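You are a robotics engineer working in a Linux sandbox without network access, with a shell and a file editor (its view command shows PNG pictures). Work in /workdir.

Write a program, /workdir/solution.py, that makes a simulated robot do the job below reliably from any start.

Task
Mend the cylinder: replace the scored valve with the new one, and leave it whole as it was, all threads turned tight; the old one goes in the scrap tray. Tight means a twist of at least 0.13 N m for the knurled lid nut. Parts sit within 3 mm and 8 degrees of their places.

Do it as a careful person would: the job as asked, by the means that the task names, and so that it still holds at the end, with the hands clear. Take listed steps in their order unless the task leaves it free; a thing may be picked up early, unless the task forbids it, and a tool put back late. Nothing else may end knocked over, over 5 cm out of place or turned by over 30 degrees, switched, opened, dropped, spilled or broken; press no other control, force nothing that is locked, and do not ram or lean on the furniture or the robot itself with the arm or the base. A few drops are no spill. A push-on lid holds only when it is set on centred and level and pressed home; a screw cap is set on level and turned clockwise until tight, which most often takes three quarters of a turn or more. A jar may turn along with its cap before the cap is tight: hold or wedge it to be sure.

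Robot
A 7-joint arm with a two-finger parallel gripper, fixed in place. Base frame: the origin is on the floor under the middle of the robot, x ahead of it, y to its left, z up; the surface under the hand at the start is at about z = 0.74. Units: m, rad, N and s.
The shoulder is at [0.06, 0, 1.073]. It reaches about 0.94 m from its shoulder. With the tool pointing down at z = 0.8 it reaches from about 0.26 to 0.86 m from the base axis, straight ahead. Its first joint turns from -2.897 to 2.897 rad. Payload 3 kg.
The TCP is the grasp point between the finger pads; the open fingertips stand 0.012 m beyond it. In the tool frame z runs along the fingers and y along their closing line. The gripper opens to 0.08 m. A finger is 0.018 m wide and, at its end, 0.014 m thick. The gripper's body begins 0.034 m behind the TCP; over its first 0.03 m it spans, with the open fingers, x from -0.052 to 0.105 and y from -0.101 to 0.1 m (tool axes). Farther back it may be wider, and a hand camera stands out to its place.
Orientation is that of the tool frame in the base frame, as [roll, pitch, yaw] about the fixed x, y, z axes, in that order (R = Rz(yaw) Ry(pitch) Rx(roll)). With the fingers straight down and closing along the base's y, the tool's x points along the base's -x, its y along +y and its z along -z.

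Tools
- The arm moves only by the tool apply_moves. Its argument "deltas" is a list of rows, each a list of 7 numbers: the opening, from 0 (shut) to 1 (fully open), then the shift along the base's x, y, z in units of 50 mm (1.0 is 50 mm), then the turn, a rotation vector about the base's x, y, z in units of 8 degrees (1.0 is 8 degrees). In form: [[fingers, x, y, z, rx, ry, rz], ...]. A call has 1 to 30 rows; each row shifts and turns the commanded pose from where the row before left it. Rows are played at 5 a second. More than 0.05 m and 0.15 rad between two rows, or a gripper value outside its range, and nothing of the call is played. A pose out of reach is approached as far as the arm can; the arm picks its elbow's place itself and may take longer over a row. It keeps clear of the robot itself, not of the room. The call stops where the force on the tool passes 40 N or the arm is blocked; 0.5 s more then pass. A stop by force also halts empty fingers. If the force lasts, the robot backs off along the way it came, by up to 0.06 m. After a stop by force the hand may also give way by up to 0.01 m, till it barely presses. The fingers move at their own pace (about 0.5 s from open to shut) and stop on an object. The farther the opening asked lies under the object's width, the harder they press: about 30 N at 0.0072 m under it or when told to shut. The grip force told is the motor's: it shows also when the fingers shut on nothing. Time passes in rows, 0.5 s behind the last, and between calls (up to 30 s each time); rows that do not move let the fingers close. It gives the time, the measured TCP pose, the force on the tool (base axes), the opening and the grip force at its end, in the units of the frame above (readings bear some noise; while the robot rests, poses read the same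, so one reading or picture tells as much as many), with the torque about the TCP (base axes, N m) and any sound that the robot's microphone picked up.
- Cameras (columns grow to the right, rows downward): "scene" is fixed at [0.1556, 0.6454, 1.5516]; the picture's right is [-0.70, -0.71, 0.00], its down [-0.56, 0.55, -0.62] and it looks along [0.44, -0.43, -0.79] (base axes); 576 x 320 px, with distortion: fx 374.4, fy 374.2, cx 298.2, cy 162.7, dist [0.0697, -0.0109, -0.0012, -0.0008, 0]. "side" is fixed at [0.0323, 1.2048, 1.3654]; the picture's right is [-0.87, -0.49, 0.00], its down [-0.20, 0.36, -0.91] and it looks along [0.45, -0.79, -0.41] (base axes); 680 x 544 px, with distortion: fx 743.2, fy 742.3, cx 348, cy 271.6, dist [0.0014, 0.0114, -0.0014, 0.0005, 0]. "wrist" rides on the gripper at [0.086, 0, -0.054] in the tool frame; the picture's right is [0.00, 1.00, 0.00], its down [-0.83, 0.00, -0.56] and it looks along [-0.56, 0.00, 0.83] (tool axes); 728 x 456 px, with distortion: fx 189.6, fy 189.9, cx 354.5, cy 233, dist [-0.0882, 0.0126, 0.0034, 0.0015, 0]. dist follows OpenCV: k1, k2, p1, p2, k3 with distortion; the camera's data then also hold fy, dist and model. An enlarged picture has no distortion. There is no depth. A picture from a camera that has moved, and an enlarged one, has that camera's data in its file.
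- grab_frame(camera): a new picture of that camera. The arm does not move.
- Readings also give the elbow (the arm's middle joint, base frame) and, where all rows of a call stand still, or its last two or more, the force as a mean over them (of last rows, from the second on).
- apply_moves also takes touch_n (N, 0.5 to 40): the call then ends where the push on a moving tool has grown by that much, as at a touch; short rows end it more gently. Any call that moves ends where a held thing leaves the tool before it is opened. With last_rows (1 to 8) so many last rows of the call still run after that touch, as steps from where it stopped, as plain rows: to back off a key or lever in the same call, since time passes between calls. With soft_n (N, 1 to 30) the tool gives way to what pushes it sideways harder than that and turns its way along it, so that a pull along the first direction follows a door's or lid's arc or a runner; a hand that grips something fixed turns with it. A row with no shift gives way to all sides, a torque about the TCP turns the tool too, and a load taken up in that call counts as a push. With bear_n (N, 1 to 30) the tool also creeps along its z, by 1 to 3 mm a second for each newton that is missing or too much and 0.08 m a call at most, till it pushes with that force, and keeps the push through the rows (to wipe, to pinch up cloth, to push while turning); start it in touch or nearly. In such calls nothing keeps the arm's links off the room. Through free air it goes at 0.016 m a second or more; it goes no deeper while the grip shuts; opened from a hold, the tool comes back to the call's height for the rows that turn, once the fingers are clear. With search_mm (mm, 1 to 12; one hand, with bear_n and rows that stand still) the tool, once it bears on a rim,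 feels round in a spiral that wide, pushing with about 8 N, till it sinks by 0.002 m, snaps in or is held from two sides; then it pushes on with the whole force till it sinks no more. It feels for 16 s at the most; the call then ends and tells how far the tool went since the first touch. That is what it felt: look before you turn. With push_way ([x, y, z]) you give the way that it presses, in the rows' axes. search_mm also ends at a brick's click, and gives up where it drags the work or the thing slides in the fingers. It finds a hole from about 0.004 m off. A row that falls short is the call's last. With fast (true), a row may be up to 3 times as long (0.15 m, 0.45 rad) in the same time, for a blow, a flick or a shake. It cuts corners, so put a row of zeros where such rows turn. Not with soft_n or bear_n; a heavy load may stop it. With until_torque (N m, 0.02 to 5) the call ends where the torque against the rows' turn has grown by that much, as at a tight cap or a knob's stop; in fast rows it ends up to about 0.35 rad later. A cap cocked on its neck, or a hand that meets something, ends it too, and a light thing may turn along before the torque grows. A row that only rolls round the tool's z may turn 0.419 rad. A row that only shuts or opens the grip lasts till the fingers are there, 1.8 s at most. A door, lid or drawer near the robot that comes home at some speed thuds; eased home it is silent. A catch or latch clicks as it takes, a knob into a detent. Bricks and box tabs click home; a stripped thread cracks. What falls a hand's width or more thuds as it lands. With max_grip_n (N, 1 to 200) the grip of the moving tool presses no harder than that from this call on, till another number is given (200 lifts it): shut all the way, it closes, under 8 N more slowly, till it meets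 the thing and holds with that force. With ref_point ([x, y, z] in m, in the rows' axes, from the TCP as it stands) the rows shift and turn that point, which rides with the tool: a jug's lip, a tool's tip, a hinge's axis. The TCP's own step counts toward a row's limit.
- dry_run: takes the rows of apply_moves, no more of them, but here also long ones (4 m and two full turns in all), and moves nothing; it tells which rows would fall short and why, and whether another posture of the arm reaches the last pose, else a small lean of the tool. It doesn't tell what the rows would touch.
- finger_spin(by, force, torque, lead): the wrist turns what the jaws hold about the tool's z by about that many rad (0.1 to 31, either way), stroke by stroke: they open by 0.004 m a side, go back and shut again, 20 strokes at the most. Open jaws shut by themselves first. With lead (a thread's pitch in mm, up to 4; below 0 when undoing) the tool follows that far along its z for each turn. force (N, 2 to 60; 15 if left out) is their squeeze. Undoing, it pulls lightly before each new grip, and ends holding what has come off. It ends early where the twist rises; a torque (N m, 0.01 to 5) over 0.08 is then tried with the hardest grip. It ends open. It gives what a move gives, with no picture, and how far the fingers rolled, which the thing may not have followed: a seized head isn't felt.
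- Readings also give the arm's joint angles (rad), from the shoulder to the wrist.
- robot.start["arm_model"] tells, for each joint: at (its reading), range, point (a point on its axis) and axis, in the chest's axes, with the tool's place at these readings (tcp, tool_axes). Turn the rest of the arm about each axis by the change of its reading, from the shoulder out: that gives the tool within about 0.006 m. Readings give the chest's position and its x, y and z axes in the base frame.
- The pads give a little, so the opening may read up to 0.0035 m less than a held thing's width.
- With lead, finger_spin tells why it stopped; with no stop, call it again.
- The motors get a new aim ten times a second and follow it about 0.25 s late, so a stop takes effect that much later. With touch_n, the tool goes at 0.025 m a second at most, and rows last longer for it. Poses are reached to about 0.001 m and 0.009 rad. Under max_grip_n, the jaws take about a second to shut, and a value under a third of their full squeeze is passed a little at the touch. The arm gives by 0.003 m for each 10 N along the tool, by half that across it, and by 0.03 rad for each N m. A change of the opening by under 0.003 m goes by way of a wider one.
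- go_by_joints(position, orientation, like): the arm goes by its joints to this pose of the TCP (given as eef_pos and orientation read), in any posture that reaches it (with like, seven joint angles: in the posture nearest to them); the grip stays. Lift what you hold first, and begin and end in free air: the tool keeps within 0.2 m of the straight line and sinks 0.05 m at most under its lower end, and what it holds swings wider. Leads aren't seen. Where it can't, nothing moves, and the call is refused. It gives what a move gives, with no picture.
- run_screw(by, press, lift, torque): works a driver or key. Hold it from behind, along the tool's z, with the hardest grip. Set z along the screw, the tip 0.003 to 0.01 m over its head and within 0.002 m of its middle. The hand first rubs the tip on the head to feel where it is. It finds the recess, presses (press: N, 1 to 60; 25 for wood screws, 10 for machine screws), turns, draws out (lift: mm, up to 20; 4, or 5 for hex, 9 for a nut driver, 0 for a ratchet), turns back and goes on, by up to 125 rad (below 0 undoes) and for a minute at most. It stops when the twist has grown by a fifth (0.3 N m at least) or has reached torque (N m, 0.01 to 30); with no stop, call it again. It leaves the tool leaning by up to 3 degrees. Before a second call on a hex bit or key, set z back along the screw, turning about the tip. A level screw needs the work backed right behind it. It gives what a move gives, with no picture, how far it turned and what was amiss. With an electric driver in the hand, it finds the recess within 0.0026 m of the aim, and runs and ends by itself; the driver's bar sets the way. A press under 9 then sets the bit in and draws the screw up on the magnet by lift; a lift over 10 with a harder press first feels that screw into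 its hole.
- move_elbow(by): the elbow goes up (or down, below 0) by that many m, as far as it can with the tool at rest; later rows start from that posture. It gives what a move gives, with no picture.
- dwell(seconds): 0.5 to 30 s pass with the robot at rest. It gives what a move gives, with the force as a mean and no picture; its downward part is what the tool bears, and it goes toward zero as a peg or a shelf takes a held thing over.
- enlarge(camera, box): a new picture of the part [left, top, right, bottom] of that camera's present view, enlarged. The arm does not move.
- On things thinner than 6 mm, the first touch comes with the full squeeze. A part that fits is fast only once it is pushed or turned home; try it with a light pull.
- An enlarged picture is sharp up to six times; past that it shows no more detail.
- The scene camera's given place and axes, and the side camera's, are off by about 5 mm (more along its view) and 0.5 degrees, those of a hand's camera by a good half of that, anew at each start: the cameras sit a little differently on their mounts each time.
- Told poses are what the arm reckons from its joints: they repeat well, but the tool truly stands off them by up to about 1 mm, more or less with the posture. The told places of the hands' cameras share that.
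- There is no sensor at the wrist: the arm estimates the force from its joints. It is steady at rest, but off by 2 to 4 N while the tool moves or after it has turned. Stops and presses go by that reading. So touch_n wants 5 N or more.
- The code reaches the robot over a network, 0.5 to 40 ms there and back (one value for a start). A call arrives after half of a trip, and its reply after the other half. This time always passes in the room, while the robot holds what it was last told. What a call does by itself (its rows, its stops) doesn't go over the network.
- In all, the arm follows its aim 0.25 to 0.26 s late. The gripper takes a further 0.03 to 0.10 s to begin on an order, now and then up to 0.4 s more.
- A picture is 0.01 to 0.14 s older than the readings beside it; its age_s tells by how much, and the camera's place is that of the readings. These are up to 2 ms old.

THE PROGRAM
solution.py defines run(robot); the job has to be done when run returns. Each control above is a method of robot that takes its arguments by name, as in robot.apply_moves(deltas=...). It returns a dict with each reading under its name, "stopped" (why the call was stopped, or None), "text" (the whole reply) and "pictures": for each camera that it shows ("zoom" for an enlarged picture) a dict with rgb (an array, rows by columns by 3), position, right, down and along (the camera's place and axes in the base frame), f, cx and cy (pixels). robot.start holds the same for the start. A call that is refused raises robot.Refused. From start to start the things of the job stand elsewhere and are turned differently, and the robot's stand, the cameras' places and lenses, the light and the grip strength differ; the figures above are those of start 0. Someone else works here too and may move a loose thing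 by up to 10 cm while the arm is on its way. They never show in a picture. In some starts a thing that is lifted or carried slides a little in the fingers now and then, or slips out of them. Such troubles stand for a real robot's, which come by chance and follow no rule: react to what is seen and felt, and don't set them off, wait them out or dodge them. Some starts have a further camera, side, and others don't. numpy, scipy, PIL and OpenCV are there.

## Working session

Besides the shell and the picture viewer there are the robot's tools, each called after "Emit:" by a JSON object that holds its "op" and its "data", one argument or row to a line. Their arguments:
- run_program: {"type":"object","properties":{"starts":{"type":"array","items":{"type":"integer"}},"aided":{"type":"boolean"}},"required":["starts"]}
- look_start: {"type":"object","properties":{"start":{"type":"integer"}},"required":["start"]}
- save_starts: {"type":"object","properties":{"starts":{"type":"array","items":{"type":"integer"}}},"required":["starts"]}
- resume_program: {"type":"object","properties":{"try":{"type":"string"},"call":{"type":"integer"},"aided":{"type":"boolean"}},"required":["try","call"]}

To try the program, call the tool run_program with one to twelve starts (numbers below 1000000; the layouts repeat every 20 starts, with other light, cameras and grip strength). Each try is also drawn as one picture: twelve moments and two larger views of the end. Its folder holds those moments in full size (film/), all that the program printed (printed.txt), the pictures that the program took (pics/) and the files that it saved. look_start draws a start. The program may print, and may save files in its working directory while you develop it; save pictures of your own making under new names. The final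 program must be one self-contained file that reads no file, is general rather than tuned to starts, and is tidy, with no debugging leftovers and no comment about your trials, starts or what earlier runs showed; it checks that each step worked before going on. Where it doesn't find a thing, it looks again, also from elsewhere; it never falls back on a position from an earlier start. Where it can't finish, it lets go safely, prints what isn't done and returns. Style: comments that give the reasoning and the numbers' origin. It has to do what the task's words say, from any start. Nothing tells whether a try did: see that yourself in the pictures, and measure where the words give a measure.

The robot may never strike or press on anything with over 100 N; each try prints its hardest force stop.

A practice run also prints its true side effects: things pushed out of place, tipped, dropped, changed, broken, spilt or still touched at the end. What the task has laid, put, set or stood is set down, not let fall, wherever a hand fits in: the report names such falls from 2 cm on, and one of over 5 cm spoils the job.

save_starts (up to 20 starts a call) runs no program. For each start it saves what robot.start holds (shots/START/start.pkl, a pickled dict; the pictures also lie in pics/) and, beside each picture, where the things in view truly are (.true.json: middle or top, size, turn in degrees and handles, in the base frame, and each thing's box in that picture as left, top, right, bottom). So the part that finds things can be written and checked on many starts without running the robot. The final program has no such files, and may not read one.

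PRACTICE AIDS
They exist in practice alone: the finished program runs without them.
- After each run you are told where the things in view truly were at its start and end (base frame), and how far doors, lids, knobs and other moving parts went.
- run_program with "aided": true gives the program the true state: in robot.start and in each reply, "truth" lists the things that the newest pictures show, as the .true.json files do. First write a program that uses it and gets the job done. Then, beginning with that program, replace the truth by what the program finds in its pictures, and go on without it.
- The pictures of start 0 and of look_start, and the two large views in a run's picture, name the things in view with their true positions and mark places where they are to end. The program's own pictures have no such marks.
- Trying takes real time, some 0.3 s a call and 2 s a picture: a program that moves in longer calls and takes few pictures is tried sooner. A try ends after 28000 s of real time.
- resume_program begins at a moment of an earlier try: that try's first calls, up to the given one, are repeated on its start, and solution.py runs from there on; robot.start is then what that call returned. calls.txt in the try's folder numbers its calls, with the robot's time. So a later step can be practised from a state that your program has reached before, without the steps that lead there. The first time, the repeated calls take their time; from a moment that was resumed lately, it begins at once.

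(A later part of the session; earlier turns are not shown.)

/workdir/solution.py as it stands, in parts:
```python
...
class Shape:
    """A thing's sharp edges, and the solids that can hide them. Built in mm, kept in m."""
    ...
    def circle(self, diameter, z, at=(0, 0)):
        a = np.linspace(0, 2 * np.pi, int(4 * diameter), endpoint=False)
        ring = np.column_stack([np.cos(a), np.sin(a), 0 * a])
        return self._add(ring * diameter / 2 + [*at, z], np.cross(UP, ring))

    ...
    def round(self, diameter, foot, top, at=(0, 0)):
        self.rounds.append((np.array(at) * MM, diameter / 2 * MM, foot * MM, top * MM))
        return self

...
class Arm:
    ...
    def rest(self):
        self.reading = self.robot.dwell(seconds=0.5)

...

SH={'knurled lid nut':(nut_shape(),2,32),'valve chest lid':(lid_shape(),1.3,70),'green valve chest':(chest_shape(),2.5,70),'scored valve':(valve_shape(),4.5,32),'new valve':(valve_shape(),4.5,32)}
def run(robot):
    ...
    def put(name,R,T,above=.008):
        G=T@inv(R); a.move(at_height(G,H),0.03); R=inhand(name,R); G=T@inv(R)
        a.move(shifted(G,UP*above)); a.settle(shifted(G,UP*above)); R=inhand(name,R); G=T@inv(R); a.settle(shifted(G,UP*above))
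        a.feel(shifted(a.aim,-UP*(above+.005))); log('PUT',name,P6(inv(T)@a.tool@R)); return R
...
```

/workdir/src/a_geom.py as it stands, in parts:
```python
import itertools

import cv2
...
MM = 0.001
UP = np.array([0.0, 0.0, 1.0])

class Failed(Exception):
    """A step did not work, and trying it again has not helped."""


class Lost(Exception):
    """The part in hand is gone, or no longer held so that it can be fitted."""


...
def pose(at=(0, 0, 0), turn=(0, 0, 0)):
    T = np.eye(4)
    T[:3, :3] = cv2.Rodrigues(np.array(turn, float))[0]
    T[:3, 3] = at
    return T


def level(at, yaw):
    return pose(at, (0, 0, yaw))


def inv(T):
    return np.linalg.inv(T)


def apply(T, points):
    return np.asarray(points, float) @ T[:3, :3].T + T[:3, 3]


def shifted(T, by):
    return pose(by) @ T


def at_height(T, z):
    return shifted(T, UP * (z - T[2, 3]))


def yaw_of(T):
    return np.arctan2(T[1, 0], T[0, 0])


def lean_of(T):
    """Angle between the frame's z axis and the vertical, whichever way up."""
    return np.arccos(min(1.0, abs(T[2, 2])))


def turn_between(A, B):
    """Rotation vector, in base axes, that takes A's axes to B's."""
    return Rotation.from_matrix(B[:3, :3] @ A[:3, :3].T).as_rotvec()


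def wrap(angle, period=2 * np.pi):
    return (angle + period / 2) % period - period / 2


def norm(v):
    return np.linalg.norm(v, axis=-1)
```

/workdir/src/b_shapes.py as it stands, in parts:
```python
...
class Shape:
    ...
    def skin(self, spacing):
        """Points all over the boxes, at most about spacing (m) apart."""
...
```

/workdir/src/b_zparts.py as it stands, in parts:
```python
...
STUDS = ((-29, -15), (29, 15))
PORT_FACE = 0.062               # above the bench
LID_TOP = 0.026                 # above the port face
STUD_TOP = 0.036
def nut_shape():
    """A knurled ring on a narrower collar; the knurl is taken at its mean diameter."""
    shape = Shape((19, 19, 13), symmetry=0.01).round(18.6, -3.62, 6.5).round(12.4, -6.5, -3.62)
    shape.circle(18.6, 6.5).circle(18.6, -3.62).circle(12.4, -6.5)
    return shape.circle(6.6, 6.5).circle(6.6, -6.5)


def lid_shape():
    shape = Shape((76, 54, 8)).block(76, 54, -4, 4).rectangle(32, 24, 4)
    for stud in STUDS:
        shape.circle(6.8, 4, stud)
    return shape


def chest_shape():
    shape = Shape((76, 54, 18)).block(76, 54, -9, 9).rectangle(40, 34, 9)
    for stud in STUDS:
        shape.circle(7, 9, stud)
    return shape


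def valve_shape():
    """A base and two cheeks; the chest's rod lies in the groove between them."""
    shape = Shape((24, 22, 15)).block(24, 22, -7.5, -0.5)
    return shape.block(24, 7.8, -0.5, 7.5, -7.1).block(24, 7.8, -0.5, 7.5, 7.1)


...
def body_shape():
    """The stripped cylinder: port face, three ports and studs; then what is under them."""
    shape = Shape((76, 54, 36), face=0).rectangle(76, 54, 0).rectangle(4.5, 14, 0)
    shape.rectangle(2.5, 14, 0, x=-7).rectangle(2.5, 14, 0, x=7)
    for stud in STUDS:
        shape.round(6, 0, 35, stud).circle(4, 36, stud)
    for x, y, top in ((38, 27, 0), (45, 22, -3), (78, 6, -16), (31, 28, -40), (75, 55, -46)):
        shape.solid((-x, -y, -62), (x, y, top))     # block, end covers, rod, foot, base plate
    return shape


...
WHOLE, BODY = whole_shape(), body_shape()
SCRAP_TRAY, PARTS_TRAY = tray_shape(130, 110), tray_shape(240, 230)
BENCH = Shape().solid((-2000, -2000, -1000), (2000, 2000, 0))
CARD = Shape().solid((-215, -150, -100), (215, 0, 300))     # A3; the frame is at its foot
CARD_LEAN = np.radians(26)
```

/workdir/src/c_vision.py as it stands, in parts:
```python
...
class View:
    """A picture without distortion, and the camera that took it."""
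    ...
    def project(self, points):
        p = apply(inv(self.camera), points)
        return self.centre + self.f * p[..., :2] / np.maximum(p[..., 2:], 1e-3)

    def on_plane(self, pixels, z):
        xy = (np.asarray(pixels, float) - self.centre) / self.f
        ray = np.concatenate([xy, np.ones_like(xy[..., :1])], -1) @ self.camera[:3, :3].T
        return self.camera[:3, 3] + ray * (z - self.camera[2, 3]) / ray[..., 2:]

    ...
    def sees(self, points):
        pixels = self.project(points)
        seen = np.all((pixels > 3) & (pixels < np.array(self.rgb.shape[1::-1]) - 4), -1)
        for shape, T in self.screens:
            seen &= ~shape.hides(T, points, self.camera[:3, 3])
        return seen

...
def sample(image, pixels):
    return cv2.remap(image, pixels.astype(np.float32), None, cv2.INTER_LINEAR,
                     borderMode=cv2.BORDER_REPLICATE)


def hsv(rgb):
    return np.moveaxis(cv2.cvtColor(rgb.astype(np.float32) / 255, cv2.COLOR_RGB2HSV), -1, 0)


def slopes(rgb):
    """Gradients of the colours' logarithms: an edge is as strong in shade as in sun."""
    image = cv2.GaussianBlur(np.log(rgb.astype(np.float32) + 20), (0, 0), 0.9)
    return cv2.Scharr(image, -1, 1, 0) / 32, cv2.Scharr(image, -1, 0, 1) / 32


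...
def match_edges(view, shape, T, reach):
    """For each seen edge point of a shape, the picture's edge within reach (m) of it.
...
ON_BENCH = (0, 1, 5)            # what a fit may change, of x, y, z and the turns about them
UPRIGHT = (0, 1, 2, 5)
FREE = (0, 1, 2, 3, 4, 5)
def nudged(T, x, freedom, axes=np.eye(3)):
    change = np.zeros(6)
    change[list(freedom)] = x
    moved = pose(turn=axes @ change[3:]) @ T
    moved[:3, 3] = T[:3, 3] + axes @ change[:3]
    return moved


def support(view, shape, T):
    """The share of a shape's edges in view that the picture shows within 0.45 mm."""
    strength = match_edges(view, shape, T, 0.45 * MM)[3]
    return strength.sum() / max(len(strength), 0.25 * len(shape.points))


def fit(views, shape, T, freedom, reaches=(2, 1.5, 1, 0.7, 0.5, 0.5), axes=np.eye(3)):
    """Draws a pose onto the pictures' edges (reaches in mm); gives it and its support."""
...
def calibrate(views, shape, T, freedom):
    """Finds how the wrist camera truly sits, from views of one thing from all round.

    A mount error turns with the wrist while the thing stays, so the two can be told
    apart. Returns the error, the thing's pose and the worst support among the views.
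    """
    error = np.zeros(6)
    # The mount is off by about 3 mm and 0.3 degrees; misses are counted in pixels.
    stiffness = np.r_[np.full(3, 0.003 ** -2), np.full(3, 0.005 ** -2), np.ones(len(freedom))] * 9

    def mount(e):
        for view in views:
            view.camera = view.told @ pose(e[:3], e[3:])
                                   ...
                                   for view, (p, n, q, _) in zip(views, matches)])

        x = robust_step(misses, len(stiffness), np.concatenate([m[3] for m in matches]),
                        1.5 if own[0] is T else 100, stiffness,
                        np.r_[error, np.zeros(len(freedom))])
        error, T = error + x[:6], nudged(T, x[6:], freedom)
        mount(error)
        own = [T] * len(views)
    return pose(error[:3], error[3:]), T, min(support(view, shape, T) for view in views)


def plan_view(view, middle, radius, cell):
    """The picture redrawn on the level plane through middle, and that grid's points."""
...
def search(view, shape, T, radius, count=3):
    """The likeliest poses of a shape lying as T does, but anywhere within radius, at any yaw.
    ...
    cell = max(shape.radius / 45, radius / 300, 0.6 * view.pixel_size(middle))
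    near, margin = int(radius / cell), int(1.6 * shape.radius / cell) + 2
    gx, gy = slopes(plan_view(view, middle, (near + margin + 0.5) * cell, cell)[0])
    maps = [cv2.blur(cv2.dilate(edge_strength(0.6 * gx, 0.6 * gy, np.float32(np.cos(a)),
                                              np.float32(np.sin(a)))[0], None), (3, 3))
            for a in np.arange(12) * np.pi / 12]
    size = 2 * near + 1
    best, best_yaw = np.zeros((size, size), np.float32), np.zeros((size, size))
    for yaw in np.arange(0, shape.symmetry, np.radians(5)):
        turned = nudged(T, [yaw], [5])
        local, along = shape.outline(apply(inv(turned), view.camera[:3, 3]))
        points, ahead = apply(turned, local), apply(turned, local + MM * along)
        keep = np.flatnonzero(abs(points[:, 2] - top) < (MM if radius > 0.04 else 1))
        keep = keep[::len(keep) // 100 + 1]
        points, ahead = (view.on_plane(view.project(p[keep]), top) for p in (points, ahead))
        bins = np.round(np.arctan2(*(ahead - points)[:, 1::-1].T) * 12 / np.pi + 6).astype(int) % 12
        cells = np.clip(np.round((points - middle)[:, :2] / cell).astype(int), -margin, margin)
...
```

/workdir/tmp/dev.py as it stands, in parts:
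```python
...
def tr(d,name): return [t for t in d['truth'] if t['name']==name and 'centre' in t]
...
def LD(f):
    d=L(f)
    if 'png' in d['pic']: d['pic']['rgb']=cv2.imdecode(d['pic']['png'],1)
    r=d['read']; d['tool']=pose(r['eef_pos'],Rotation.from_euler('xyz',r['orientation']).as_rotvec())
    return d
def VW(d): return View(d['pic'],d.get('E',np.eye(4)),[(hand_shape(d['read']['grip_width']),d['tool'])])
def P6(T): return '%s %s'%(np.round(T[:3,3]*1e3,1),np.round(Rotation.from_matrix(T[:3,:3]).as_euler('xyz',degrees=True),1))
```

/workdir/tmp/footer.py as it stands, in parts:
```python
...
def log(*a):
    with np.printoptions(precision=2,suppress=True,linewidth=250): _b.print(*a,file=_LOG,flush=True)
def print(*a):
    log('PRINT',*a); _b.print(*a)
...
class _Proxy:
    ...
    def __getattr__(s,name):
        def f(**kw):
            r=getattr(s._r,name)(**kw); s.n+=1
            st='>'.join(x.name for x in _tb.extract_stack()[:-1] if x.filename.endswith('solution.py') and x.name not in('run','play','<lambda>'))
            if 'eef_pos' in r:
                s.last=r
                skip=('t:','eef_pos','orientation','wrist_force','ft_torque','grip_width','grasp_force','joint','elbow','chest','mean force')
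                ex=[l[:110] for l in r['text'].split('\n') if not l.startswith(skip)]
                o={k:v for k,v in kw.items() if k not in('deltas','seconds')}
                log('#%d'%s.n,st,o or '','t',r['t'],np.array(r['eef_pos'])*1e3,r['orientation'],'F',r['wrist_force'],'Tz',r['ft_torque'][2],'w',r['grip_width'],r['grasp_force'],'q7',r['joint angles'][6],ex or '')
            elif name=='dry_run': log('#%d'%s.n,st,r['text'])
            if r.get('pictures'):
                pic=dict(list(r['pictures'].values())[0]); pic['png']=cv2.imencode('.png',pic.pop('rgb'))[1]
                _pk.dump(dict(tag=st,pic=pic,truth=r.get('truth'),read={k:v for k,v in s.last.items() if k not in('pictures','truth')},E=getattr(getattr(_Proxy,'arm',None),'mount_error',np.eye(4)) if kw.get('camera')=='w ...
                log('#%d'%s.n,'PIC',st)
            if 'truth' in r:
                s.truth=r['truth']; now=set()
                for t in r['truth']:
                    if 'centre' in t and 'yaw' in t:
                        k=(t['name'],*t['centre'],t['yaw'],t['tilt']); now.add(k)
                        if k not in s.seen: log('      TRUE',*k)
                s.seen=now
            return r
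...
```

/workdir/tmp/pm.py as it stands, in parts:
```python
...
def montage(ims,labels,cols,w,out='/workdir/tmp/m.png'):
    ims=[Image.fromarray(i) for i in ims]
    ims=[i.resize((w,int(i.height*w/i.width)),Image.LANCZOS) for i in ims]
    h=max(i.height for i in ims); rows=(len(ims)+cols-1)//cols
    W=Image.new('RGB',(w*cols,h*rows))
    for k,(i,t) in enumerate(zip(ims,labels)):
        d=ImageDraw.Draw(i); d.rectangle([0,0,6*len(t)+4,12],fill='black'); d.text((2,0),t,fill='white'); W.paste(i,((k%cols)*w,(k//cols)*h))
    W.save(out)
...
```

View /workdir/tmp/m.png

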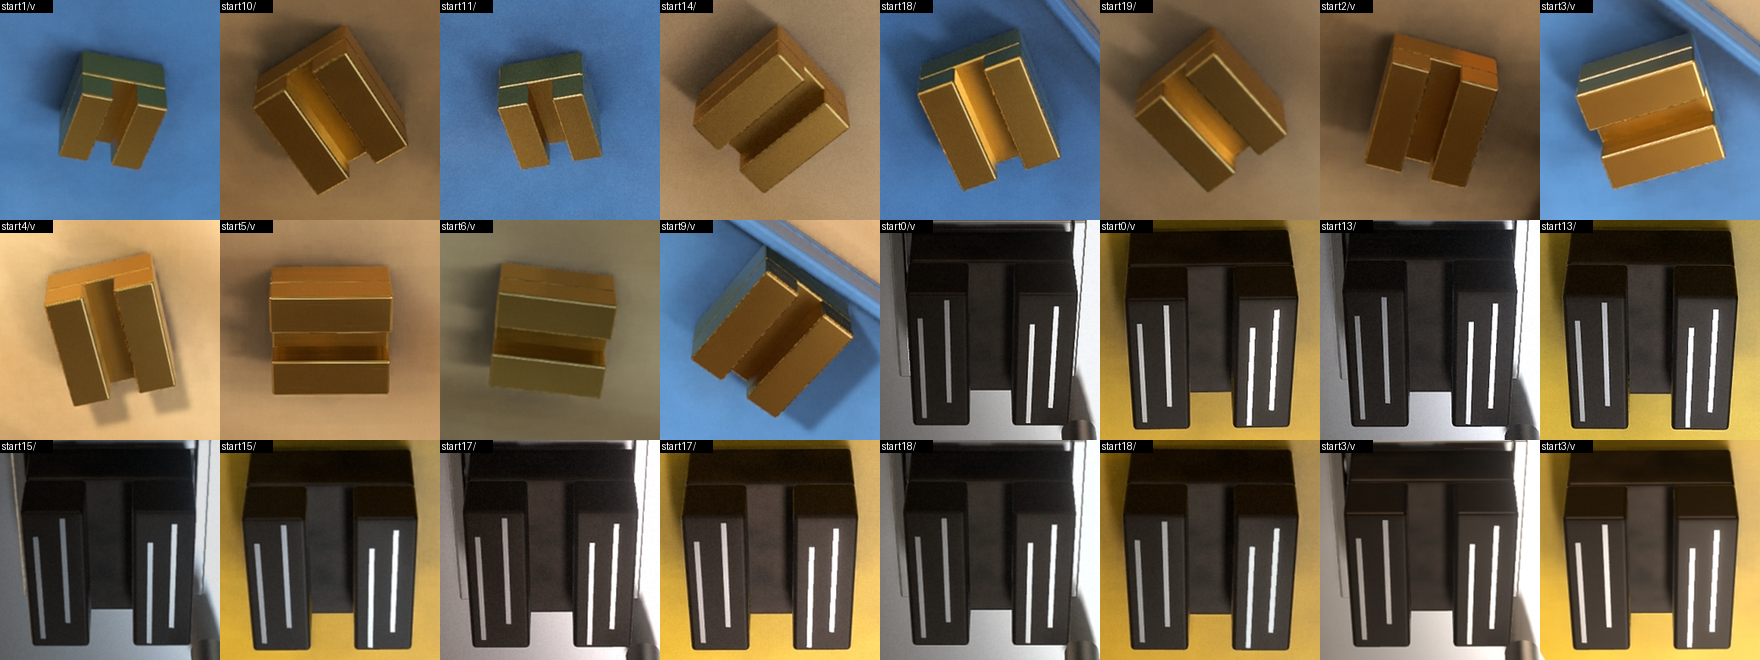

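```bash
cd /workdir; df -h . | tail -1; python - <<'EOF'
s=open('src/a_geom.py').read()
s=s.replace("import itertools\n",'''"""Replaces the scored slide valve of a model steam cylinder with the new one.

Nuts, lid and chest come off and are laid on bare bench; the old valve goes in the scrap
tray; the new valve, chest, lid and nuts go on, in the order of the instruction card.
The fits leave about 0.5 mm of play, so every pose comes from matching a part's edges in
enlarged wrist pictures: before it is gripped, in the hand, and again once it is let go.
"""
import functools
import itertools
import re
''',1)
s=s.replace('''class Failed(Exception):
    """A step did not work, and trying it again has not helped."""


class Lost(Exception):
    """The part in hand is gone, or no longer held so that it can be fitted."""
''','''class Setback(Exception):
    """A step did not go as meant; it can be tried again after a fresh look."""


class Failed(Exception):
    """Trying again has not helped, or cannot."""
''')
s=s.replace('''def lean_of(T):
    """Angle between the frame's z axis and the vertical, whichever way up."""
    return np.arccos(min(1.0, abs(T[2, 2])))
''','''def lean_of(T):
    return np.arccos(np.clip(T[2, 2], -1, 1))


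def aligned(T, like, symmetry):
    """T turned about its own z, in steps of symmetry, to face as like does."""
    yaw = yaw_of(inv(like) @ T)
    return T @ pose(turn=(0, 0, wrap(yaw, symmetry) - yaw))
''')
open('src/a_geom.py','w').write(s)
s=open('src/b_zparts.py').read()
s=s.replace('''    for x, y, top in ((38''','''    for side in (-1, 1):                            # the frame round the valve
        shape.solid((side * 12.6, -13.5, 0), (side * 14.5, 13.5, 2.5))
        shape.solid((-14.5, side * 11.6, 0), (14.5, side * 13.5, 2.5))
    for x, y, top in ((38''')
open('src/b_zparts.py','w').write(s)
s=open('src/c_vision.py').read()
s=s.replace("for yaw in np.arange(0, shape.symmetry, np.radians(5)):","for yaw in np.arange(0, shape.symmetry if abs(T[2, 2]) > 0.9 else 2 * np.pi, np.radians(5)):")
s+='''

def green_spots(view, z):
    """Where the picture's largest green patches are, if they lie at height z."""
    hue, saturation, value = hsv(view.rgb)
    green = (abs(hue - 125) < 40) & (saturation > 0.45) & (value > 0.1)
    labels, _ = ndimage.label(ndimage.binary_dilation(green, iterations=2))
    largest = np.argsort(-np.bincount(labels.ravel())[1:])[:5] + 1
    return [view.on_plane(np.argwhere(labels == k).mean(0)[::-1], z) for k in largest]


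def lone_spots(view, middle):
    """Where small things may lie, whichever way up; the clear and near ones first.

    Such a thing has a colour found nowhere on a ring 30 mm round it, as rims and corners do not.
    """
    plan, grid = plan_view(view, middle, 0.5, 2 * MM)
    image = cv2.GaussianBlur(np.log(plan + np.float32(20)), (0, 0), 1)
    odd = np.inf
    for a in np.radians(np.arange(0, 360, 6)):
        neighbour = np.roll(image, (round(15 * np.cos(a)), round(15 * np.sin(a))), (0, 1))
        odd = np.minimum(odd, norm(image - neighbour))
    odd = cv2.GaussianBlur(odd * view.sees(grid), (0, 0), 3)
    peaks = (odd == ndimage.maximum_filter(odd, 11)) & (odd > 0.08)
    return grid[peaks][np.argsort(-odd[peaks] / (0.1 + norm(grid[peaks] - middle)))]


def card_foot(view, origin):
    """The pose of the card's foot: a 0.42 m line behind origin where wood turns to white."""
    along = np.arange(-0.45, 0.45, 0.01)
    sides = [[(x, y, 0) for x in along] for y in (0.006, -0.006)]
    best, foot = 0.15, None
    for yaw, back in itertools.product(np.radians(range(-24, 25)), np.arange(0.1, 0.3, 0.003)):
        T = origin @ level((0, -back, 0), yaw)
        colours = np.log(sample(view.rgb, view.project(apply(T, sides))) + 20.0)
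        warmth = colours[..., 0] - colours[..., 2]
        step = np.clip(warmth[0] - warmth[1], -0.3, 0.3)
        score = ndimage.uniform_filter1d(step, 42, mode="constant")
        if score.max() > best:
            best, foot = score.max(), T @ pose((along[score.argmax()], 0, 0))
    return foot


def bare_ground(view, middle):
    """Points of the largest edgeless area round middle, and how far each is from an edge.

    Wood grain and shadows change the colours' logarithms by up to 0.1 in 4 mm, things by 0.3.
    """
    cell = 4 * MM
    plan, grid = plan_view(view, middle, 0.32, cell)
    labels, _ = ndimage.label((np.hypot(*map(norm, slopes(plan))) < 0.17) & view.sees(grid))
    bare = labels == np.bincount(labels.ravel())[1:].argmax() + 1
    room = ndimage.distance_transform_edt(np.pad(bare, 1))[1:-1, 1:-1] * cell
    return grid[::3, ::3].reshape(-1, 3), room[::3, ::3].ravel()
'''
open('src/c_vision.py','w').write(s)
EOF
cat > src/d_arm.py <<'EOF'


# ---------------------------------------------------------------- the arm

SHOULDER = np.array([0.06, 0.0, 1.073])
FINGERTIP = 0.012               # beyond the TCP
WIDEST = 0.08
FINGERS_DOWN = pose(turn=(0, np.pi, 0))


def hand_pose(at, yaw, lean=0.0, roll=0.0):
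    """The camera looks along yaw and the jaws close across it; a lean over 0 lifts the camera."""
    return level(at, yaw) @ pose(turn=(roll, 0, 0)) @ pose(turn=(0, lean, 0)) @ FINGERS_DOWN


def heading(T):
    """The yaw of a pose as hand_pose counts it, read from its y axis."""
    return np.arctan2(-T[0, 1], T[1, 1])


def bearing(point):
    return np.arctan2(point[1] - SHOULDER[1], point[0] - SHOULDER[0])


def wrist_turn(T):
    """About how far joint 7 is from the middle of its range; its ends are at 2.86 rad."""
    return wrap(heading(T) - bearing(T[:3, 3]) - np.pi / 4)


def wrist_point(T):
    """By the arm's model: 0.207 m behind the TCP, then 0.088 m toward the shoulder."""
    flange = T[:3, 3] - 0.207 * T[:3, 2]
    inward = np.cross(np.cross(T[:3, 2], SHOULDER - flange), T[:3, 2])
    return flange + 0.088 * inward / norm(inward)


def hand_shape(width):
    """What hides things from the wrist camera: pads, fingers and body, in the tool's frame."""
    shape, half = Shape(), width / 2 / MM
    for side in (-1, 1):
        shape.solid((-10.5, side * (half - 0.3), -10), (10.5, side * (half + 16), 12.3))
        shape.solid((-12, side * (half + 7), -34), (12, side * (half + 28), -6))
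    return shape.solid((-25, -106, -110), (25, 106, -30))


@functools.cache
def hand_skin(width):
    """Points on all of the hand, with some mm to spare; measured in pictures of it."""
    shape = hand_shape(width).solid((-56, -20, -90), (-25, 20, -43))    # box opposite the camera
    shape.solid((74, -25, -95), (117, 25, -50))                         # camera
    return shape.solid((-70, -70, -260), (70, 70, -110)).skin(3 * MM)   # flange and its handle


def rows_between(poses, opening):
    return np.array([[opening / WIDEST, *(B - A)[:3, 3] / 0.05, *turn_between(A, B) / np.radians(8)]
                     for A, B in itertools.pairwise(poses)]).tolist()


class Arm:
    def __init__(self, robot):
        self.robot = robot
        self.reading = robot.start
        self.aim = self.tool            # the commanded pose, from which rows count
        self.opening = WIDEST
        self.lenses = robot.start["pictures"]
        self.mount = inv(self.tool) @ View(self.lenses["wrist"]).told
        self.mount_error = np.eye(4)

    @property
    def tool(self):
        turn = Rotation.from_euler("xyz", self.reading["orientation"])
        return pose(self.reading["eef_pos"], turn.as_rotvec())

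    @property
    def width(self):
        return self.reading["grip_width"]

    def play(self, poses, **options):
        """Sends the hand through the poses, one a row. False if it ended short of the last."""
        for first in range(0, len(poses), 30):
            batch = [self.aim, *poses[first:first + 30]]
            rows = rows_between(batch, self.opening)
            self.reading = self.robot.apply_moves(deltas=rows, **options)
            self.aim = batch[-1]
            if self.reading["stopped"] or "out of reach" in self.reading["text"]:
                self.aim = self.tool
                if "left the tool" in self.reading["text"]:
                    raise Setback("it slipped out of the fingers")
                return False
        return True

    def path(self, start, goal, step):
        """A straight line; the hand turns the way round that joint 7 allows."""
        swing = wrap(bearing(goal[:3, 3]) - bearing(start[:3, 3]))
        joint = -np.pi / 4 - self.reading["joint angles"][6]
        yaw = swing + wrap(joint + wrist_turn(goal) - wrist_turn(start)) - joint
        lean = turn_between(start, level((0, 0, 0), -yaw) @ goal)
        shift = (goal - start)[:3, 3]
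        count = int(max(norm(shift) / step, (abs(yaw) + norm(lean)) / 0.14)) + 1
        poses = []
        for s in np.arange(1, count + 1) / count:
            T = level((0, 0, 0), s * yaw) @ pose(turn=s * lean) @ start
            T[:3, 3] = start[:3, 3] + s * shift
            poses.append(T)
        return poses

    def reaches(self, stops):
        """Whether the arm could go through these poses from where it is."""
        poses = [self.aim]
        for stop in stops:
            leg = self.path(poses[-1], stop, 0.1)
            poses += [*leg[:-1:len(leg) // 8 + 1], stop]
        return "fall short" not in self.robot.dry_run(deltas=rows_between(poses, WIDEST))["text"]

    def move(self, goal, step=0.04):
        if not self.play(self.path(self.aim, goal, step)):
            raise Setback("the arm was stopped on its way")

    def feel(self, goal, force=6):
        """Moves slowly to goal; True if something was touched on the way."""
        return not self.play(self.path(self.aim, goal, 0.002), touch_n=force)

    def settle(self, goal):
        """Joint friction leaves a move up to 1 mm off; feeds the reading back to remove that."""
        for _ in range(5):
            off, turn = (goal - self.tool)[:3, 3], turn_between(self.tool, goal)
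            if norm(off[:2]) < 0.3 * MM and abs(off[2]) < 0.5 * MM and norm(turn) < 0.005:
                return
            change = np.r_[np.clip(off, -0.0015, 0.0015), np.clip(turn, -0.03, 0.03)]
            self.play([nudged(self.aim, 0.8 * change, FREE)])

    def grip(self, opening):
        self.opening = min(opening, WIDEST)
        self.play([self.aim])

    def spin(self, **arguments):
        """finger_spin; gives its reason for stopping, or '' if it has more to do."""
        self.reading = self.robot.finger_spin(**arguments)
        self.aim = self.tool
        self.opening = 0 if self.reading["grasp_force"] > 5 else self.width
        return self.reading["stopped"] or ""

    def look(self, point=None, radius=None, camera="wrist"):
        """A whole picture, or an enlarged one of what lies within radius of a point."""
        # Pictures are older than their readings, so the hand must have come to rest.
        self.reading = self.robot.dwell(seconds=0.5)
        if point is None:
            picture = self.robot.grab_frame(camera=camera)["pictures"][camera]
        else:
            box = self.box_round(point, radius, camera)
            picture = self.robot.enlarge(camera=camera, box=box)["pictures"]["zoom"]
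        if camera != "wrist":
            return View(picture)
        return View(picture, self.mount_error, [(hand_shape(self.width), self.tool)])

    def box_round(self, point, radius, camera):
        """The part of the raw picture to enlarge; more than six times shows nothing more."""
        lens = self.lenses[camera]
        eye = self.tool @ self.mount @ self.mount_error if camera == "wrist" else View(lens).told
        p = apply(inv(eye), point)
        depth = max(p[2], 0.02)
        xy = p[:2] / depth
        r2 = min(xy @ xy, 4)
        k1, k2 = lens.get("dist", (0, 0))[:2]
        middle = [lens["cx"], lens["cy"]] + lens["f"] * xy * (1 + k1 * r2 + k2 * r2 ** 2)
        whole = np.array(lens["rgb"].shape[1::-1])
        half = whole / 2 * np.clip(2 * lens["f"] * radius / depth / whole[1], 1 / 6, 1)
        middle = np.clip(middle, half, whole - half)
        return np.r_[middle - half, middle + half].round().astype(int).tolist()
EOF
cat > src/e_bench.py <<'EOF'


# ---------------------------------------------------------------- finding things

BENCH_HEIGHT = 0.74             # as told; measured anew once the cylinder is found
OVERVIEW = 0.3                  # TCP above the bench for wide views; the card is 0.265 high
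SURE = 0.65                     # right poses have a support over 0.7, wrong ones under 0.6
LYING = [pose(turn=t) for t in ((0, 0, 0), (np.pi / 2, 0, 0), (0, np.pi / 2, 0), (np.pi, 0, 0))]


class Part:
    def __init__(self, name, shape, place, tip_gap, entry, brass=None):
        self.name, self.shape = name, shape
        self.place = pose(np.array(place) * MM)     # where it belongs, in the cylinder's frame
        self.tip_gap = tip_gap * MM                 # fingertips above its foot when it is gripped
        self.entry = entry * MM                     # this far above its place it is still free
        self.brass = brass                          # tells the two valves apart
        self.is_round = shape.symmetry < np.pi
        self.pose = None                            # where it was last seen or felt
        self.bad_grasps = []


class Bench:
    """What stands where, and the looks that find it out."""

    def __init__(self, arm, parts):
        self.arm, self.parts = arm, parts
        self.fixtures = {BENCH: pose(UP * BENCH_HEIGHT)}

    @property
    def cylinder(self):
        """Its y axis points to the robot's side of the bench."""
        return self.fixtures[BODY]

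    @property
    def height(self):
        return self.fixtures[BENCH][2, 3]

    def solids(self, but=None):
        known = [part for part in self.parts if part.pose is not None and part is not but]
        return [*self.fixtures.items(), *((part.shape, part.pose) for part in known)]

    def hides(self, points, eye, but):
        return np.any([shape.hides(T, points, eye) for shape, T in self.solids(but)], 0)

    def covers(self, points, but):
        """Which points lie in or under something."""
        return self.hides(points, points + UP, but)

    def look(self, point=None, radius=None, at=None):
        view = self.arm.look(point, radius)
        view.screens += self.solids(but=at)
        return view

    def rise_to_view(self, point, yaw):
        """Takes the hand high over a point, or as near to it as the arm reaches up there."""
        out = (point - SHOULDER) * [1, 1, 0]
        z = self.height + OVERVIEW
        goal = hand_pose(SHOULDER + out * np.clip(norm(out), 0.35, 0.72) / norm(out), yaw)
        goal = nudged(goal, [np.clip(wrist_turn(goal), -2.1, 2.1) - wrist_turn(goal)], [5])
        self.arm.move(at_height(self.arm.aim, max(z, self.arm.aim[2, 3])))
        self.arm.move(at_height(goal, z))

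    def overviews(self, point, at=None):
        """Wide views of a point from the front, the side and the back, then from farther off."""
        C = self.cylinder
        for x, y, turn in ((0, 0.05, -1), (0.04, 0, 0), (0, 0, 1), (0.18, 0.05, -1),
                           (-0.18, 0.05, -1), (0, 0.2, -1), (0, -0.12, 1)):
            self.rise_to_view(point + C[:3, :3] @ (x, y, 0), yaw_of(C) + turn * np.pi / 2)
            yield self.look(at=at)

    def spot_cylinder(self, camera):
        """The cylinder's rough pose in one camera's view, or None. The card has green too."""
        z = self.height + PORT_FACE
        for point in green_spots(self.arm.look(camera=camera), z):
            view = self.arm.look(point, 0.12, camera)
            for guess in search(view, WHOLE, pose(point), 0.08):
                T, share = fit([view], WHOLE, guess, UPRIGHT if camera == "wrist" else ON_BENCH)
                if share > 0.6:
                    return aligned(T, level(point, bearing(point) + np.pi / 2), np.pi)
        return None

    def find_cylinder(self):
        for camera in sorted(self.arm.lenses):
            if (T := self.spot_cylinder(camera)) is not None:
                return T
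        for yaw in (0.0, 0.6, 1.2, -0.6, -1.2):
            self.rise_to_view(apply(level(SHOULDER, yaw), (0.55, 0, 0)), yaw)
            if (T := self.spot_cylinder("wrist")) is not None:
                return T
        raise Failed("the cylinder is not to be seen")

    def measure_cylinder(self):
        """Finds the cylinder, and with it how the wrist camera truly sits."""
        arm, C = self.arm, self.find_cylinder()
        self.rise_to_view(apply(C, (0, 0.08, 0)), yaw_of(C) - np.pi / 2)
        views = [arm.look(apply(C, UP * LID_TOP), 0.06)]
        for at, turn in (((0, 0, 0.083), -1), ((0, 0, 0.083), 0), ((0, 0, 0.083), 1),
                         ((0.06, 0.02, 0.15), 0.5), ((0, 0.08, 0.12), 0)):
            for guess in search(views[-1], WHOLE, C, 0.03, count=1):
                C = aligned(fit(views[-1:], WHOLE, guess, ON_BENCH)[0], C, np.pi)
            arm.move(hand_pose(apply(C, at), yaw_of(C) + turn * np.pi / 2))
            views.append(arm.look(apply(C, UP * LID_TOP), 0.05))
        _, C, share = calibrate(views, WHOLE, C, UPRIGHT)
        if share < SURE:
            raise Failed("the close views of the cylinder do not agree")
        # The pictures leave its height some mm in doubt; a light touch on the lid settles that.
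        arm.opening = 0
        above = hand_pose(apply(C, UP * (LID_TOP + FINGERTIP + 0.012)), yaw_of(C))
        arm.move(shifted(above, UP * 0.025))
        arm.move(above)
        touched = arm.feel(shifted(above, -UP * 0.022), force=5)
        felt = arm.tool[2, 3] - FINGERTIP - LID_TOP
        arm.move(shifted(above, UP * 0.025))
        arm.opening = WIDEST
        if touched and abs(felt - C[2, 3]) < 0.008:
            C = at_height(C, felt)
        arm.mount_error, C, _ = calibrate(views, WHOLE, C, ON_BENCH)
        self.fixtures = {BODY: C, BENCH: shifted(C, -UP * PORT_FACE)}

    def sight_cylinder(self):
        """Measures it again: it is not bolted down, and told poses vary with the posture."""
        view = self.look(apply(self.cylinder, UP * 0.015), 0.05)
        T, share = fit([view], BODY, self.cylinder, ON_BENCH)
        if share < 0.55:
            fits = [fit([view], BODY, guess, ON_BENCH)
                    for guess in search(view, BODY, self.cylinder, 0.03)]
            T, share = max(fits, key=lambda found: found[1], default=(T, 0))
        if share >= 0.55:
            self.fixtures[BODY] = aligned(T, self.cylinder, np.pi)

    def survey(self):
        """Notes what the hand must keep clear of, and where parts can be laid down."""
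        ground = self.fixtures[BENCH]
        self.rise_to_view(apply(ground, (0, 0.08, 0)), yaw_of(ground) - np.pi / 2)
        view = self.look()
        if (foot := card_foot(view, ground)) is not None:
            self.fixtures[CARD] = foot @ pose(turn=(CARD_LEAN, 0, 0))
        self.spots, self.room = bare_ground(view, apply(ground, UP * MM))
        self.spot_tray(view, PARTS_TRAY, ground[:3, 3])
        if not self.spot_tray(view, SCRAP_TRAY, ground[:3, 3]):
            self.find_scrap_tray(ground[:3, 3])

    def spot_tray(self, view, shape, near):
        """The scrap tray is a strong yellow (hue 45) and the parts tray blue (hue 212)."""
        hue, saturation = (45, 0.6) if shape is SCRAP_TRAY else (212, 0.3)
        for guess in search(view, shape, at_height(pose(near), self.height + 0.004), 0.4, count=4):
            T, share = fit([view], shape, guess, ON_BENCH, (6, 4, 3, 2, 2))
            seen = np.median(view.colours(apply(T, shape.points * [0.7, 0.7, 0])), 1)
            if share > 0.4 and abs(seen[0] - hue) < 20 and seen[1] > saturation:
                self.fixtures[shape] = T
                return True
        return False

    def find_scrap_tray(self, near):
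        self.fixtures.pop(SCRAP_TRAY, None)
        views = itertools.chain([self.look()], self.overviews(near))
        if not any(self.spot_tray(view, SCRAP_TRAY, near) for view in views):
            raise Failed("the scrap tray is not to be seen")
        return self.fixtures[SCRAP_TRAY]

    def laid_flat(self, view, part, T, share):
        """One view judges distance and lean poorly: prefers a pose flat on what lies below."""
        axis = np.argmax(abs(T[2, :3]))
        tilt = np.cross(T[:3, axis] * np.sign(T[2, axis]), UP)
        flat = nudged(T, tilt, (3, 4, 5))
        heights = np.arange(0, 0.12, 0.25 * MM)
        feet = apply(at_height(flat, 0), part.shape.points[::8] * 0.7) * [1, 1, 0]
        solid = self.covers(feet[:, None] + UP * (self.height + heights[:, None]), part)
        z = self.height + np.median(solid.sum(1)) * heights[1] + part.shape.size[axis] / 2
        lowered = shifted(flat, view.on_plane(view.project(T[:3, 3]), z) - T[:3, 3])
        lowered, lowered_share = fit([view], part.shape, lowered, ON_BENCH)
        # The scale gives the distance to within 3 %.
        near = norm((lowered - T)[:3, 3]) < 0.03 * norm((view.camera - T)[:3, 3])
        if near and lowered_share > share - 0.08:
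            return lowered
        return flat if norm(tilt) < 0.1 else T

    def recognise(self, part, guesses, radius):
        """Looks closely for the part within radius of some guesses at one point; notes its pose."""
        shape, point = part.shape, guesses[0][:3, 3]
        view = self.look(point, shape.radius + radius, at=part)
        starts = [T for guess in guesses for T in (guess, *search(view, shape, guess, radius))]
        best, found = 0, None
        for T, share in (fit([view], shape, start, FREE) for start in starts):
            # A plainer side matches a part of the true side's edges: count them, not their share.
            merit = (share - 0.4) * len(match_edges(view, shape, T, MM)[0])
            _, saturation, value = np.median(view.colours(apply(T, shape.points * 0.75)), 1)
            brass = saturation > 0.45 or value > 0.8        # 0.7 against 0.2, unless it glares
            taken = any(norm((T - S)[:3, 3]) < 0.012 and len(other.points) == len(shape.points)
                        for other, S in self.solids(but=part))
            if (share > SURE and merit > best and part.brass in (None, brass) and not taken
                    and abs(T[2, 3] - point[2]) < 0.04):
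                best, found = merit, (T, share)
        if found:
            T = self.laid_flat(view, part, *found)
            part.pose = aligned(T, guesses[0], shape.symmetry) if lean_of(T) < 0.5 else T
        return bool(found)

    def sight(self, part):
        """Whether the part is about where it should be, as seen from where the hand is."""
        return self.recognise(part, [part.pose], 0.012)

    def find(self, part):
        """Searches round where the part last was, or else round the cylinder."""
        last = self.cylinder if part.pose is None else part.pose
        middle = np.r_[last[:2, 3], self.height + part.shape.size[2] / 2]
        large = part.shape.radius > 0.03
        for view in self.overviews(middle, at=part):
            # The cylinder does not screen here, since the part may lie on top of it.
            view.screens = [view.screens[0]] + [s for s in view.screens if s[0] is CARD]
            points = list(lone_spots(view, middle)[:6])
            if large:
                points[:0] = [T[:3, 3] for T in search(view, part.shape, pose(middle), 0.3)]
            for point in points:
                # It lies where the line of sight first comes down on something.
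                ray = np.array([view.on_plane(view.project(point), self.height + z)
                                for z in np.arange(0.12, -0.002, -MM)])
                at = ray[self.covers(ray - UP * part.shape.size[2] / 2, part).argmax()]
                ways = LYING[:1] if large else LYING
                if self.recognise(part, [level(at, yaw_of(last)) @ way for way in ways],
                                  0.039 if large else 0.02):
                    return
        raise Failed(f"the {part.name} is not to be seen")
EOF
cat > src/f_job.py <<'EOF'


# ---------------------------------------------------------------- handling parts

HOVER = 0.035                   # from this far above a grasp the camera sees the whole part
LEANS = np.radians([0, 15, -15, 30, -30, 44])   # farther, the camera or the box meets the bench
PITCH = 1.0                     # mm; the studs are M6
TIGHT = 0.13                    # N m, as asked
TIGHTEN_TO = 0.25               # the wrist's reading is 0.1 N m in doubt; near this the pads slip
THREAD = 0.004                  # a nut slides onto its stud to this far above the lid


def upright_lean(hold):
    """The hand's lean at which a part, at hold in the tool's frame, stands upright."""
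    return np.arctan2(hold[0, 2], -hold[2, 2])


def is_square(hold):
    """Whether a part held so can be fitted: within 10 degrees of upright, the jaws across it."""
    return norm(turn_between(hold, FINGERS_DOWN)) < np.radians(10)


class Hand:
    """Takes, carries and puts down the parts."""

    def __init__(self, arm, bench):
        self.arm, self.bench = arm, bench
        self.held = None
        self.hold = None                # the held part's pose in the tool's frame

    def is_clear(self, T, opening, part):
        """Whether the hand and wrist can come straight down to T, touching nothing but part."""
        spread = np.linspace(-0.1, 0.1, 6)
        wrist = wrist_point(T) + list(itertools.product(spread, spread, [-0.08]))
        return not self.bench.covers(np.vstack([apply(T, hand_skin(opening)), wrist]), part).any()

    def route(self, goal):
        """Up, across at the lowest height that clears everything, and down."""
        start = self.arm.aim
        if norm((goal - start)[:2, 3]) < 0.01 and norm(turn_between(start, goal)) < 0.2:
            return [goal]
        # A part that has slid to the fingertips hangs up to 0.03 m under the TCP.
        lowest = self.bench.cylinder[2, 3] + STUD_TOP + 0.034
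        for z in np.linspace(lowest, self.bench.height + OVERVIEW, 7):
            up, over = (at_height(T, max(z, T[2, 3])) for T in (start, goal))
            if all(self.is_clear(T, WIDEST, self.held) for T in self.arm.path(up, over, 0.02)):
                break
        return [up, over, goal]

    def travel(self, goal):
        for T in self.route(goal):
            self.arm.move(T, 0.025 if self.held else 0.04)

    def can_go(self, T, opening, part):
        """The straight arm is 0.719 m from shoulder to wrist."""
        return (norm(wrist_point(T) - SHOULDER) < 0.716 and abs(wrist_turn(T)) < 2.75
                and self.is_clear(T, opening, part) and self.arm.reaches(self.route(T)))

    def grasps(self, part):
        """Ways to grip the part, as (cost, hand pose, opening); the square one costs least."""
        T, size = part.pose, part.shape.size
        half = size[np.argmax(abs(T[2, :3]))] / 2
        tumbled = lean_of(T) > 1
        for turn in np.radians(range(0, 360, 15 if part.is_round else 90)):
            side = T @ pose(turn=(0, 0, turn))
            crosswise = abs(np.sin(turn)) > 0.5 and not part.is_round
            width, roll = size[0 if crosswise else 1], np.arcsin(np.clip(side[2, 1], -1, 1))
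            if abs(roll) > 0.5 or width > WIDEST - 0.012:
                continue
            skews = [0] if part.is_round else [0, 0.4, -0.4]    # the jaws turn a box square
            for lean, skew, slack, raised in itertools.product(
                    LEANS, skews, (0.012, 0.005), (0, 0.003, 0.006)):
                gap = raised + (0.003 if lean else part.tip_gap)
                opening = round(width + slack + abs(skew) * size[0] * 0.8, 3)
                if gap > 2 * half - 0.003 or opening > WIDEST:
                    continue
                rise = gap - half + FINGERTIP * np.cos(lean) + 0.009 * abs(np.sin(lean))
                # A part that is to be turned over must lie on the tool's axis.
                at = (rise * np.tan(lean) * tumbled, 0, rise)
                yaw = heading(side) + skew
                hand = hand_pose(apply(level(T[:3, 3], yaw), at), yaw, lean, roll)
                needed = upright_lean(inv(hand) @ T)
                left_over = abs(needed - np.clip(needed, LEANS.min(), LEANS.max()))
                failures = sum(norm(turn_between(hand, bad)) < 0.2
                               and norm((hand - bad)[:3, 3]) < 0.01 for bad in part.bad_grasps)
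                cost = (3 * left_over + (crosswise or abs(needed) > 0.15) + 0.5 * abs(lean)
                        + 3 * abs(skew) + 3 * abs(roll) + 80 * raised - 30 * slack + 1.5 * failures
                        + 0.05 * abs(wrap(yaw - yaw_of(self.bench.cylinder))))
                yield cost, hand, opening

    def choose_grasp(self, part):
        top = part.pose[:3, 3] + UP * part.shape.size[2] / 2
        for _, hand, opening in sorted(self.grasps(part), key=lambda grasp: grasp[0]):
            eye = (hand @ self.arm.mount)[:3, 3] + UP * HOVER
            if not self.bench.hides(top, eye, part) and self.can_go(hand, opening, part):
                return hand, opening
        raise Failed(f"the hand cannot get at the {part.name} where it lies")

    def straddle(self, part):
        """Sets the open jaws round the part, after a last look that it is still there."""
        arm, planned = self.arm, part.pose
        hand, opening = self.choose_grasp(part)
        arm.opening = opening
        self.travel(shifted(hand, UP * HOVER))
        if not self.bench.sight(part):
            raise Setback("it is no longer where it was")
        shift, turn = (part.pose - planned)[:3, 3], turn_between(planned, part.pose)
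        if norm(shift) > 0.005 or norm(turn) > 0.2:
            raise Setback("it lies otherwise than it seemed to")
        hand = nudged(hand, [*shift, turn[2]], UPRIGHT)
        if not arm.feel(hand):
            arm.settle(hand)
        elif arm.tool[2, 3] < hand[2, 3] + 0.003:
            arm.move(shifted(arm.aim, UP * MM))
        else:
            part.bad_grasps.append(hand)
            raise Setback("the fingers met something beside it")

    def is_on_stud(self, part):
        x, y, z = apply(inv(self.bench.cylinder), part.pose[:3, 3])
        return part.is_round and z > LID_TOP and norm(np.array(STUDS) * MM - (x, y)).min() < 0.004

    def unscrew(self):
        """The four turns of thread take two calls, as a call ends after a minute."""
        for _ in range(4):
            stop = self.arm.spin(by=-31, force=40, lead=-PITCH, torque=0.6)
            if "come off" in stop:
                return
            if stop:
                break
        raise Setback("it did not come off its stud")

    def take(self, part):
        arm = self.arm
        self.straddle(part)
        grasp = arm.aim
        self.hold = inv(arm.tool) @ part.pose
        if self.is_on_stud(part):
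            self.unscrew()
        else:
            arm.grip(0)
        # The pads give, so the opening reads up to 3.5 mm under the width.
        if abs(part.shape.size[:2] - 0.001 - arm.width).min() > 0.003:
            part.bad_grasps.append(grasp)
            raise Setback("the jaws did not shut on it")
        # Shutting has centred the part and laid two of its sides against the pads.
        across = self.hold[1, :2]
        turn = np.arctan2(across[1], across[0])
        turn -= 0 if part.is_round else wrap(turn, np.pi / 2)
        side = self.hold[:3, :2] @ (np.cos(turn), np.sin(turn))
        self.hold = nudged(self.hold, [-self.hold[1, 3], *np.cross(side, (0, 1, 0))], (1, 3, 4, 5))
        self.held, lying = part, part.pose
        if arm.feel(shifted(arm.aim, UP * max(part.entry, 0.02)), force=12):
            self.held = None
            raise Setback("it is caught on something")
        self.check_hold()
        if self.grip_depth() < 0.004 and lean_of(lying) < 0.1 and self.is_on_bench(lying):
            self.set_down(part, grasp)
            raise Setback("it slid to the fingertips")

    def is_on_bench(self, T):
        return T[2, 3] < self.bench.height + 0.02

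    def grip_depth(self):
        return FINGERTIP - apply(self.hold, self.held.shape.points)[:, 2].min()

    def check_hold(self):
        """Measures how the part sits in the jaws; it may have slid down or swung in them."""
        part, shape = self.held, self.held.shape
        view = self.arm.look((self.arm.tool @ self.hold)[:3, 3], 1.3 * shape.radius + 0.005)
        tool = self.arm.tool
        best, share = None, 0
        for swing, along, drop in itertools.product(
                (0, 0.3, -0.3, 0.6, -0.6), (0, 0.004, -0.004), (0, 2, 4, 6, 8, 10, 12, 14, -2)):
            guess = nudged(tool @ self.hold, (along, swing), (0, 4), tool[:3, :3])
            T, seen = fit([view], shape, shifted(guess, -UP * drop * MM), FREE)
            if seen > share + 0.02 and abs(apply(inv(tool), T[:3, 3])[1]) < 0.003:
                best, share = T, seen
            if share > 0.75 and drop < 0:
                break
        if share < SURE:
            raise Setback("it is not to be seen between the fingers")
        if part.is_round:
            # The pads keep its axis square to the closing line; a picture shows that less well.
            best = nudged(best, np.cross(best[:3, 2], -tool[:3, 1]) * (best[:3, 2] @ tool[:3, 1]),
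                          (3, 4, 5))
        part.pose = best
        self.hold = aligned(inv(tool) @ best, FINGERS_DOWN, shape.symmetry)

    def laying_pose(self, part, spots):
        """The hand's pose to lay the held part, as upright as may be, on the first free spot."""
        lean = np.clip(upright_lean(self.hold), LEANS.min(), LEANS.max())
        opening = round(self.arm.width + 0.012, 3)
        forward = yaw_of(self.bench.cylinder)
        for spot, turn in itertools.product(spots, (0, -1, 1)):
            hand = hand_pose((0, 0, 0), forward + turn * np.pi / 2, lean)
            points = apply(hand @ self.hold, part.shape.points)
            foot = min(points[:, 2].min(), apply(hand, hand_skin(opening))[:, 2].min() - MM)
            hand = shifted(hand, spot - np.r_[points[:, :2].mean(0), foot])
            again = hand_pose(spot + UP * (FINGERTIP + part.tip_gap), forward)
            if self.is_clear(again, opening, part) and self.can_go(hand, opening, part):
                return hand
        raise Failed(f"there is no room to lay the {part.name} down")

    def let_go(self):
        self.held.pose, self.held = self.arm.tool @ self.hold, None
        self.arm.grip(self.arm.width + 0.012)
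        self.arm.move(shifted(self.arm.aim, UP * HOVER), 0.015)

    def set_down(self, part, hand):
        """Lowers the part until it is felt to stand, and only then lets go."""
        self.travel(shifted(hand, UP * 0.025))
        for _ in range(3):
            # The force reading drifts in motion, so a stop in mid air is not yet a touch.
            before = self.arm.tool[2, 3]
            touched = self.arm.feel(shifted(hand, -UP * 0.006))
            if not touched or self.arm.tool[2, 3] < hand[2, 3] + 0.002 \
                    or before - self.arm.tool[2, 3] < 0.002:
                break
        self.let_go()
        if lean_of(part.pose) < 0.6:
            part.pose = level(part.pose[:3, 3], yaw_of(part.pose))
        if not self.bench.sight(part):
            self.bench.find(part)

    def park(self, part):
        """Lays the part on bare bench before the cylinder, with room for the fingers round it."""
        bench = self.bench
        room = part.shape.radius + 0.025
        spots = bench.spots[bench.room > room] - UP * MM
        for other in bench.parts:
            if other is not part:
                apart = norm(spots[:, :2] - other.pose[:2, 3])
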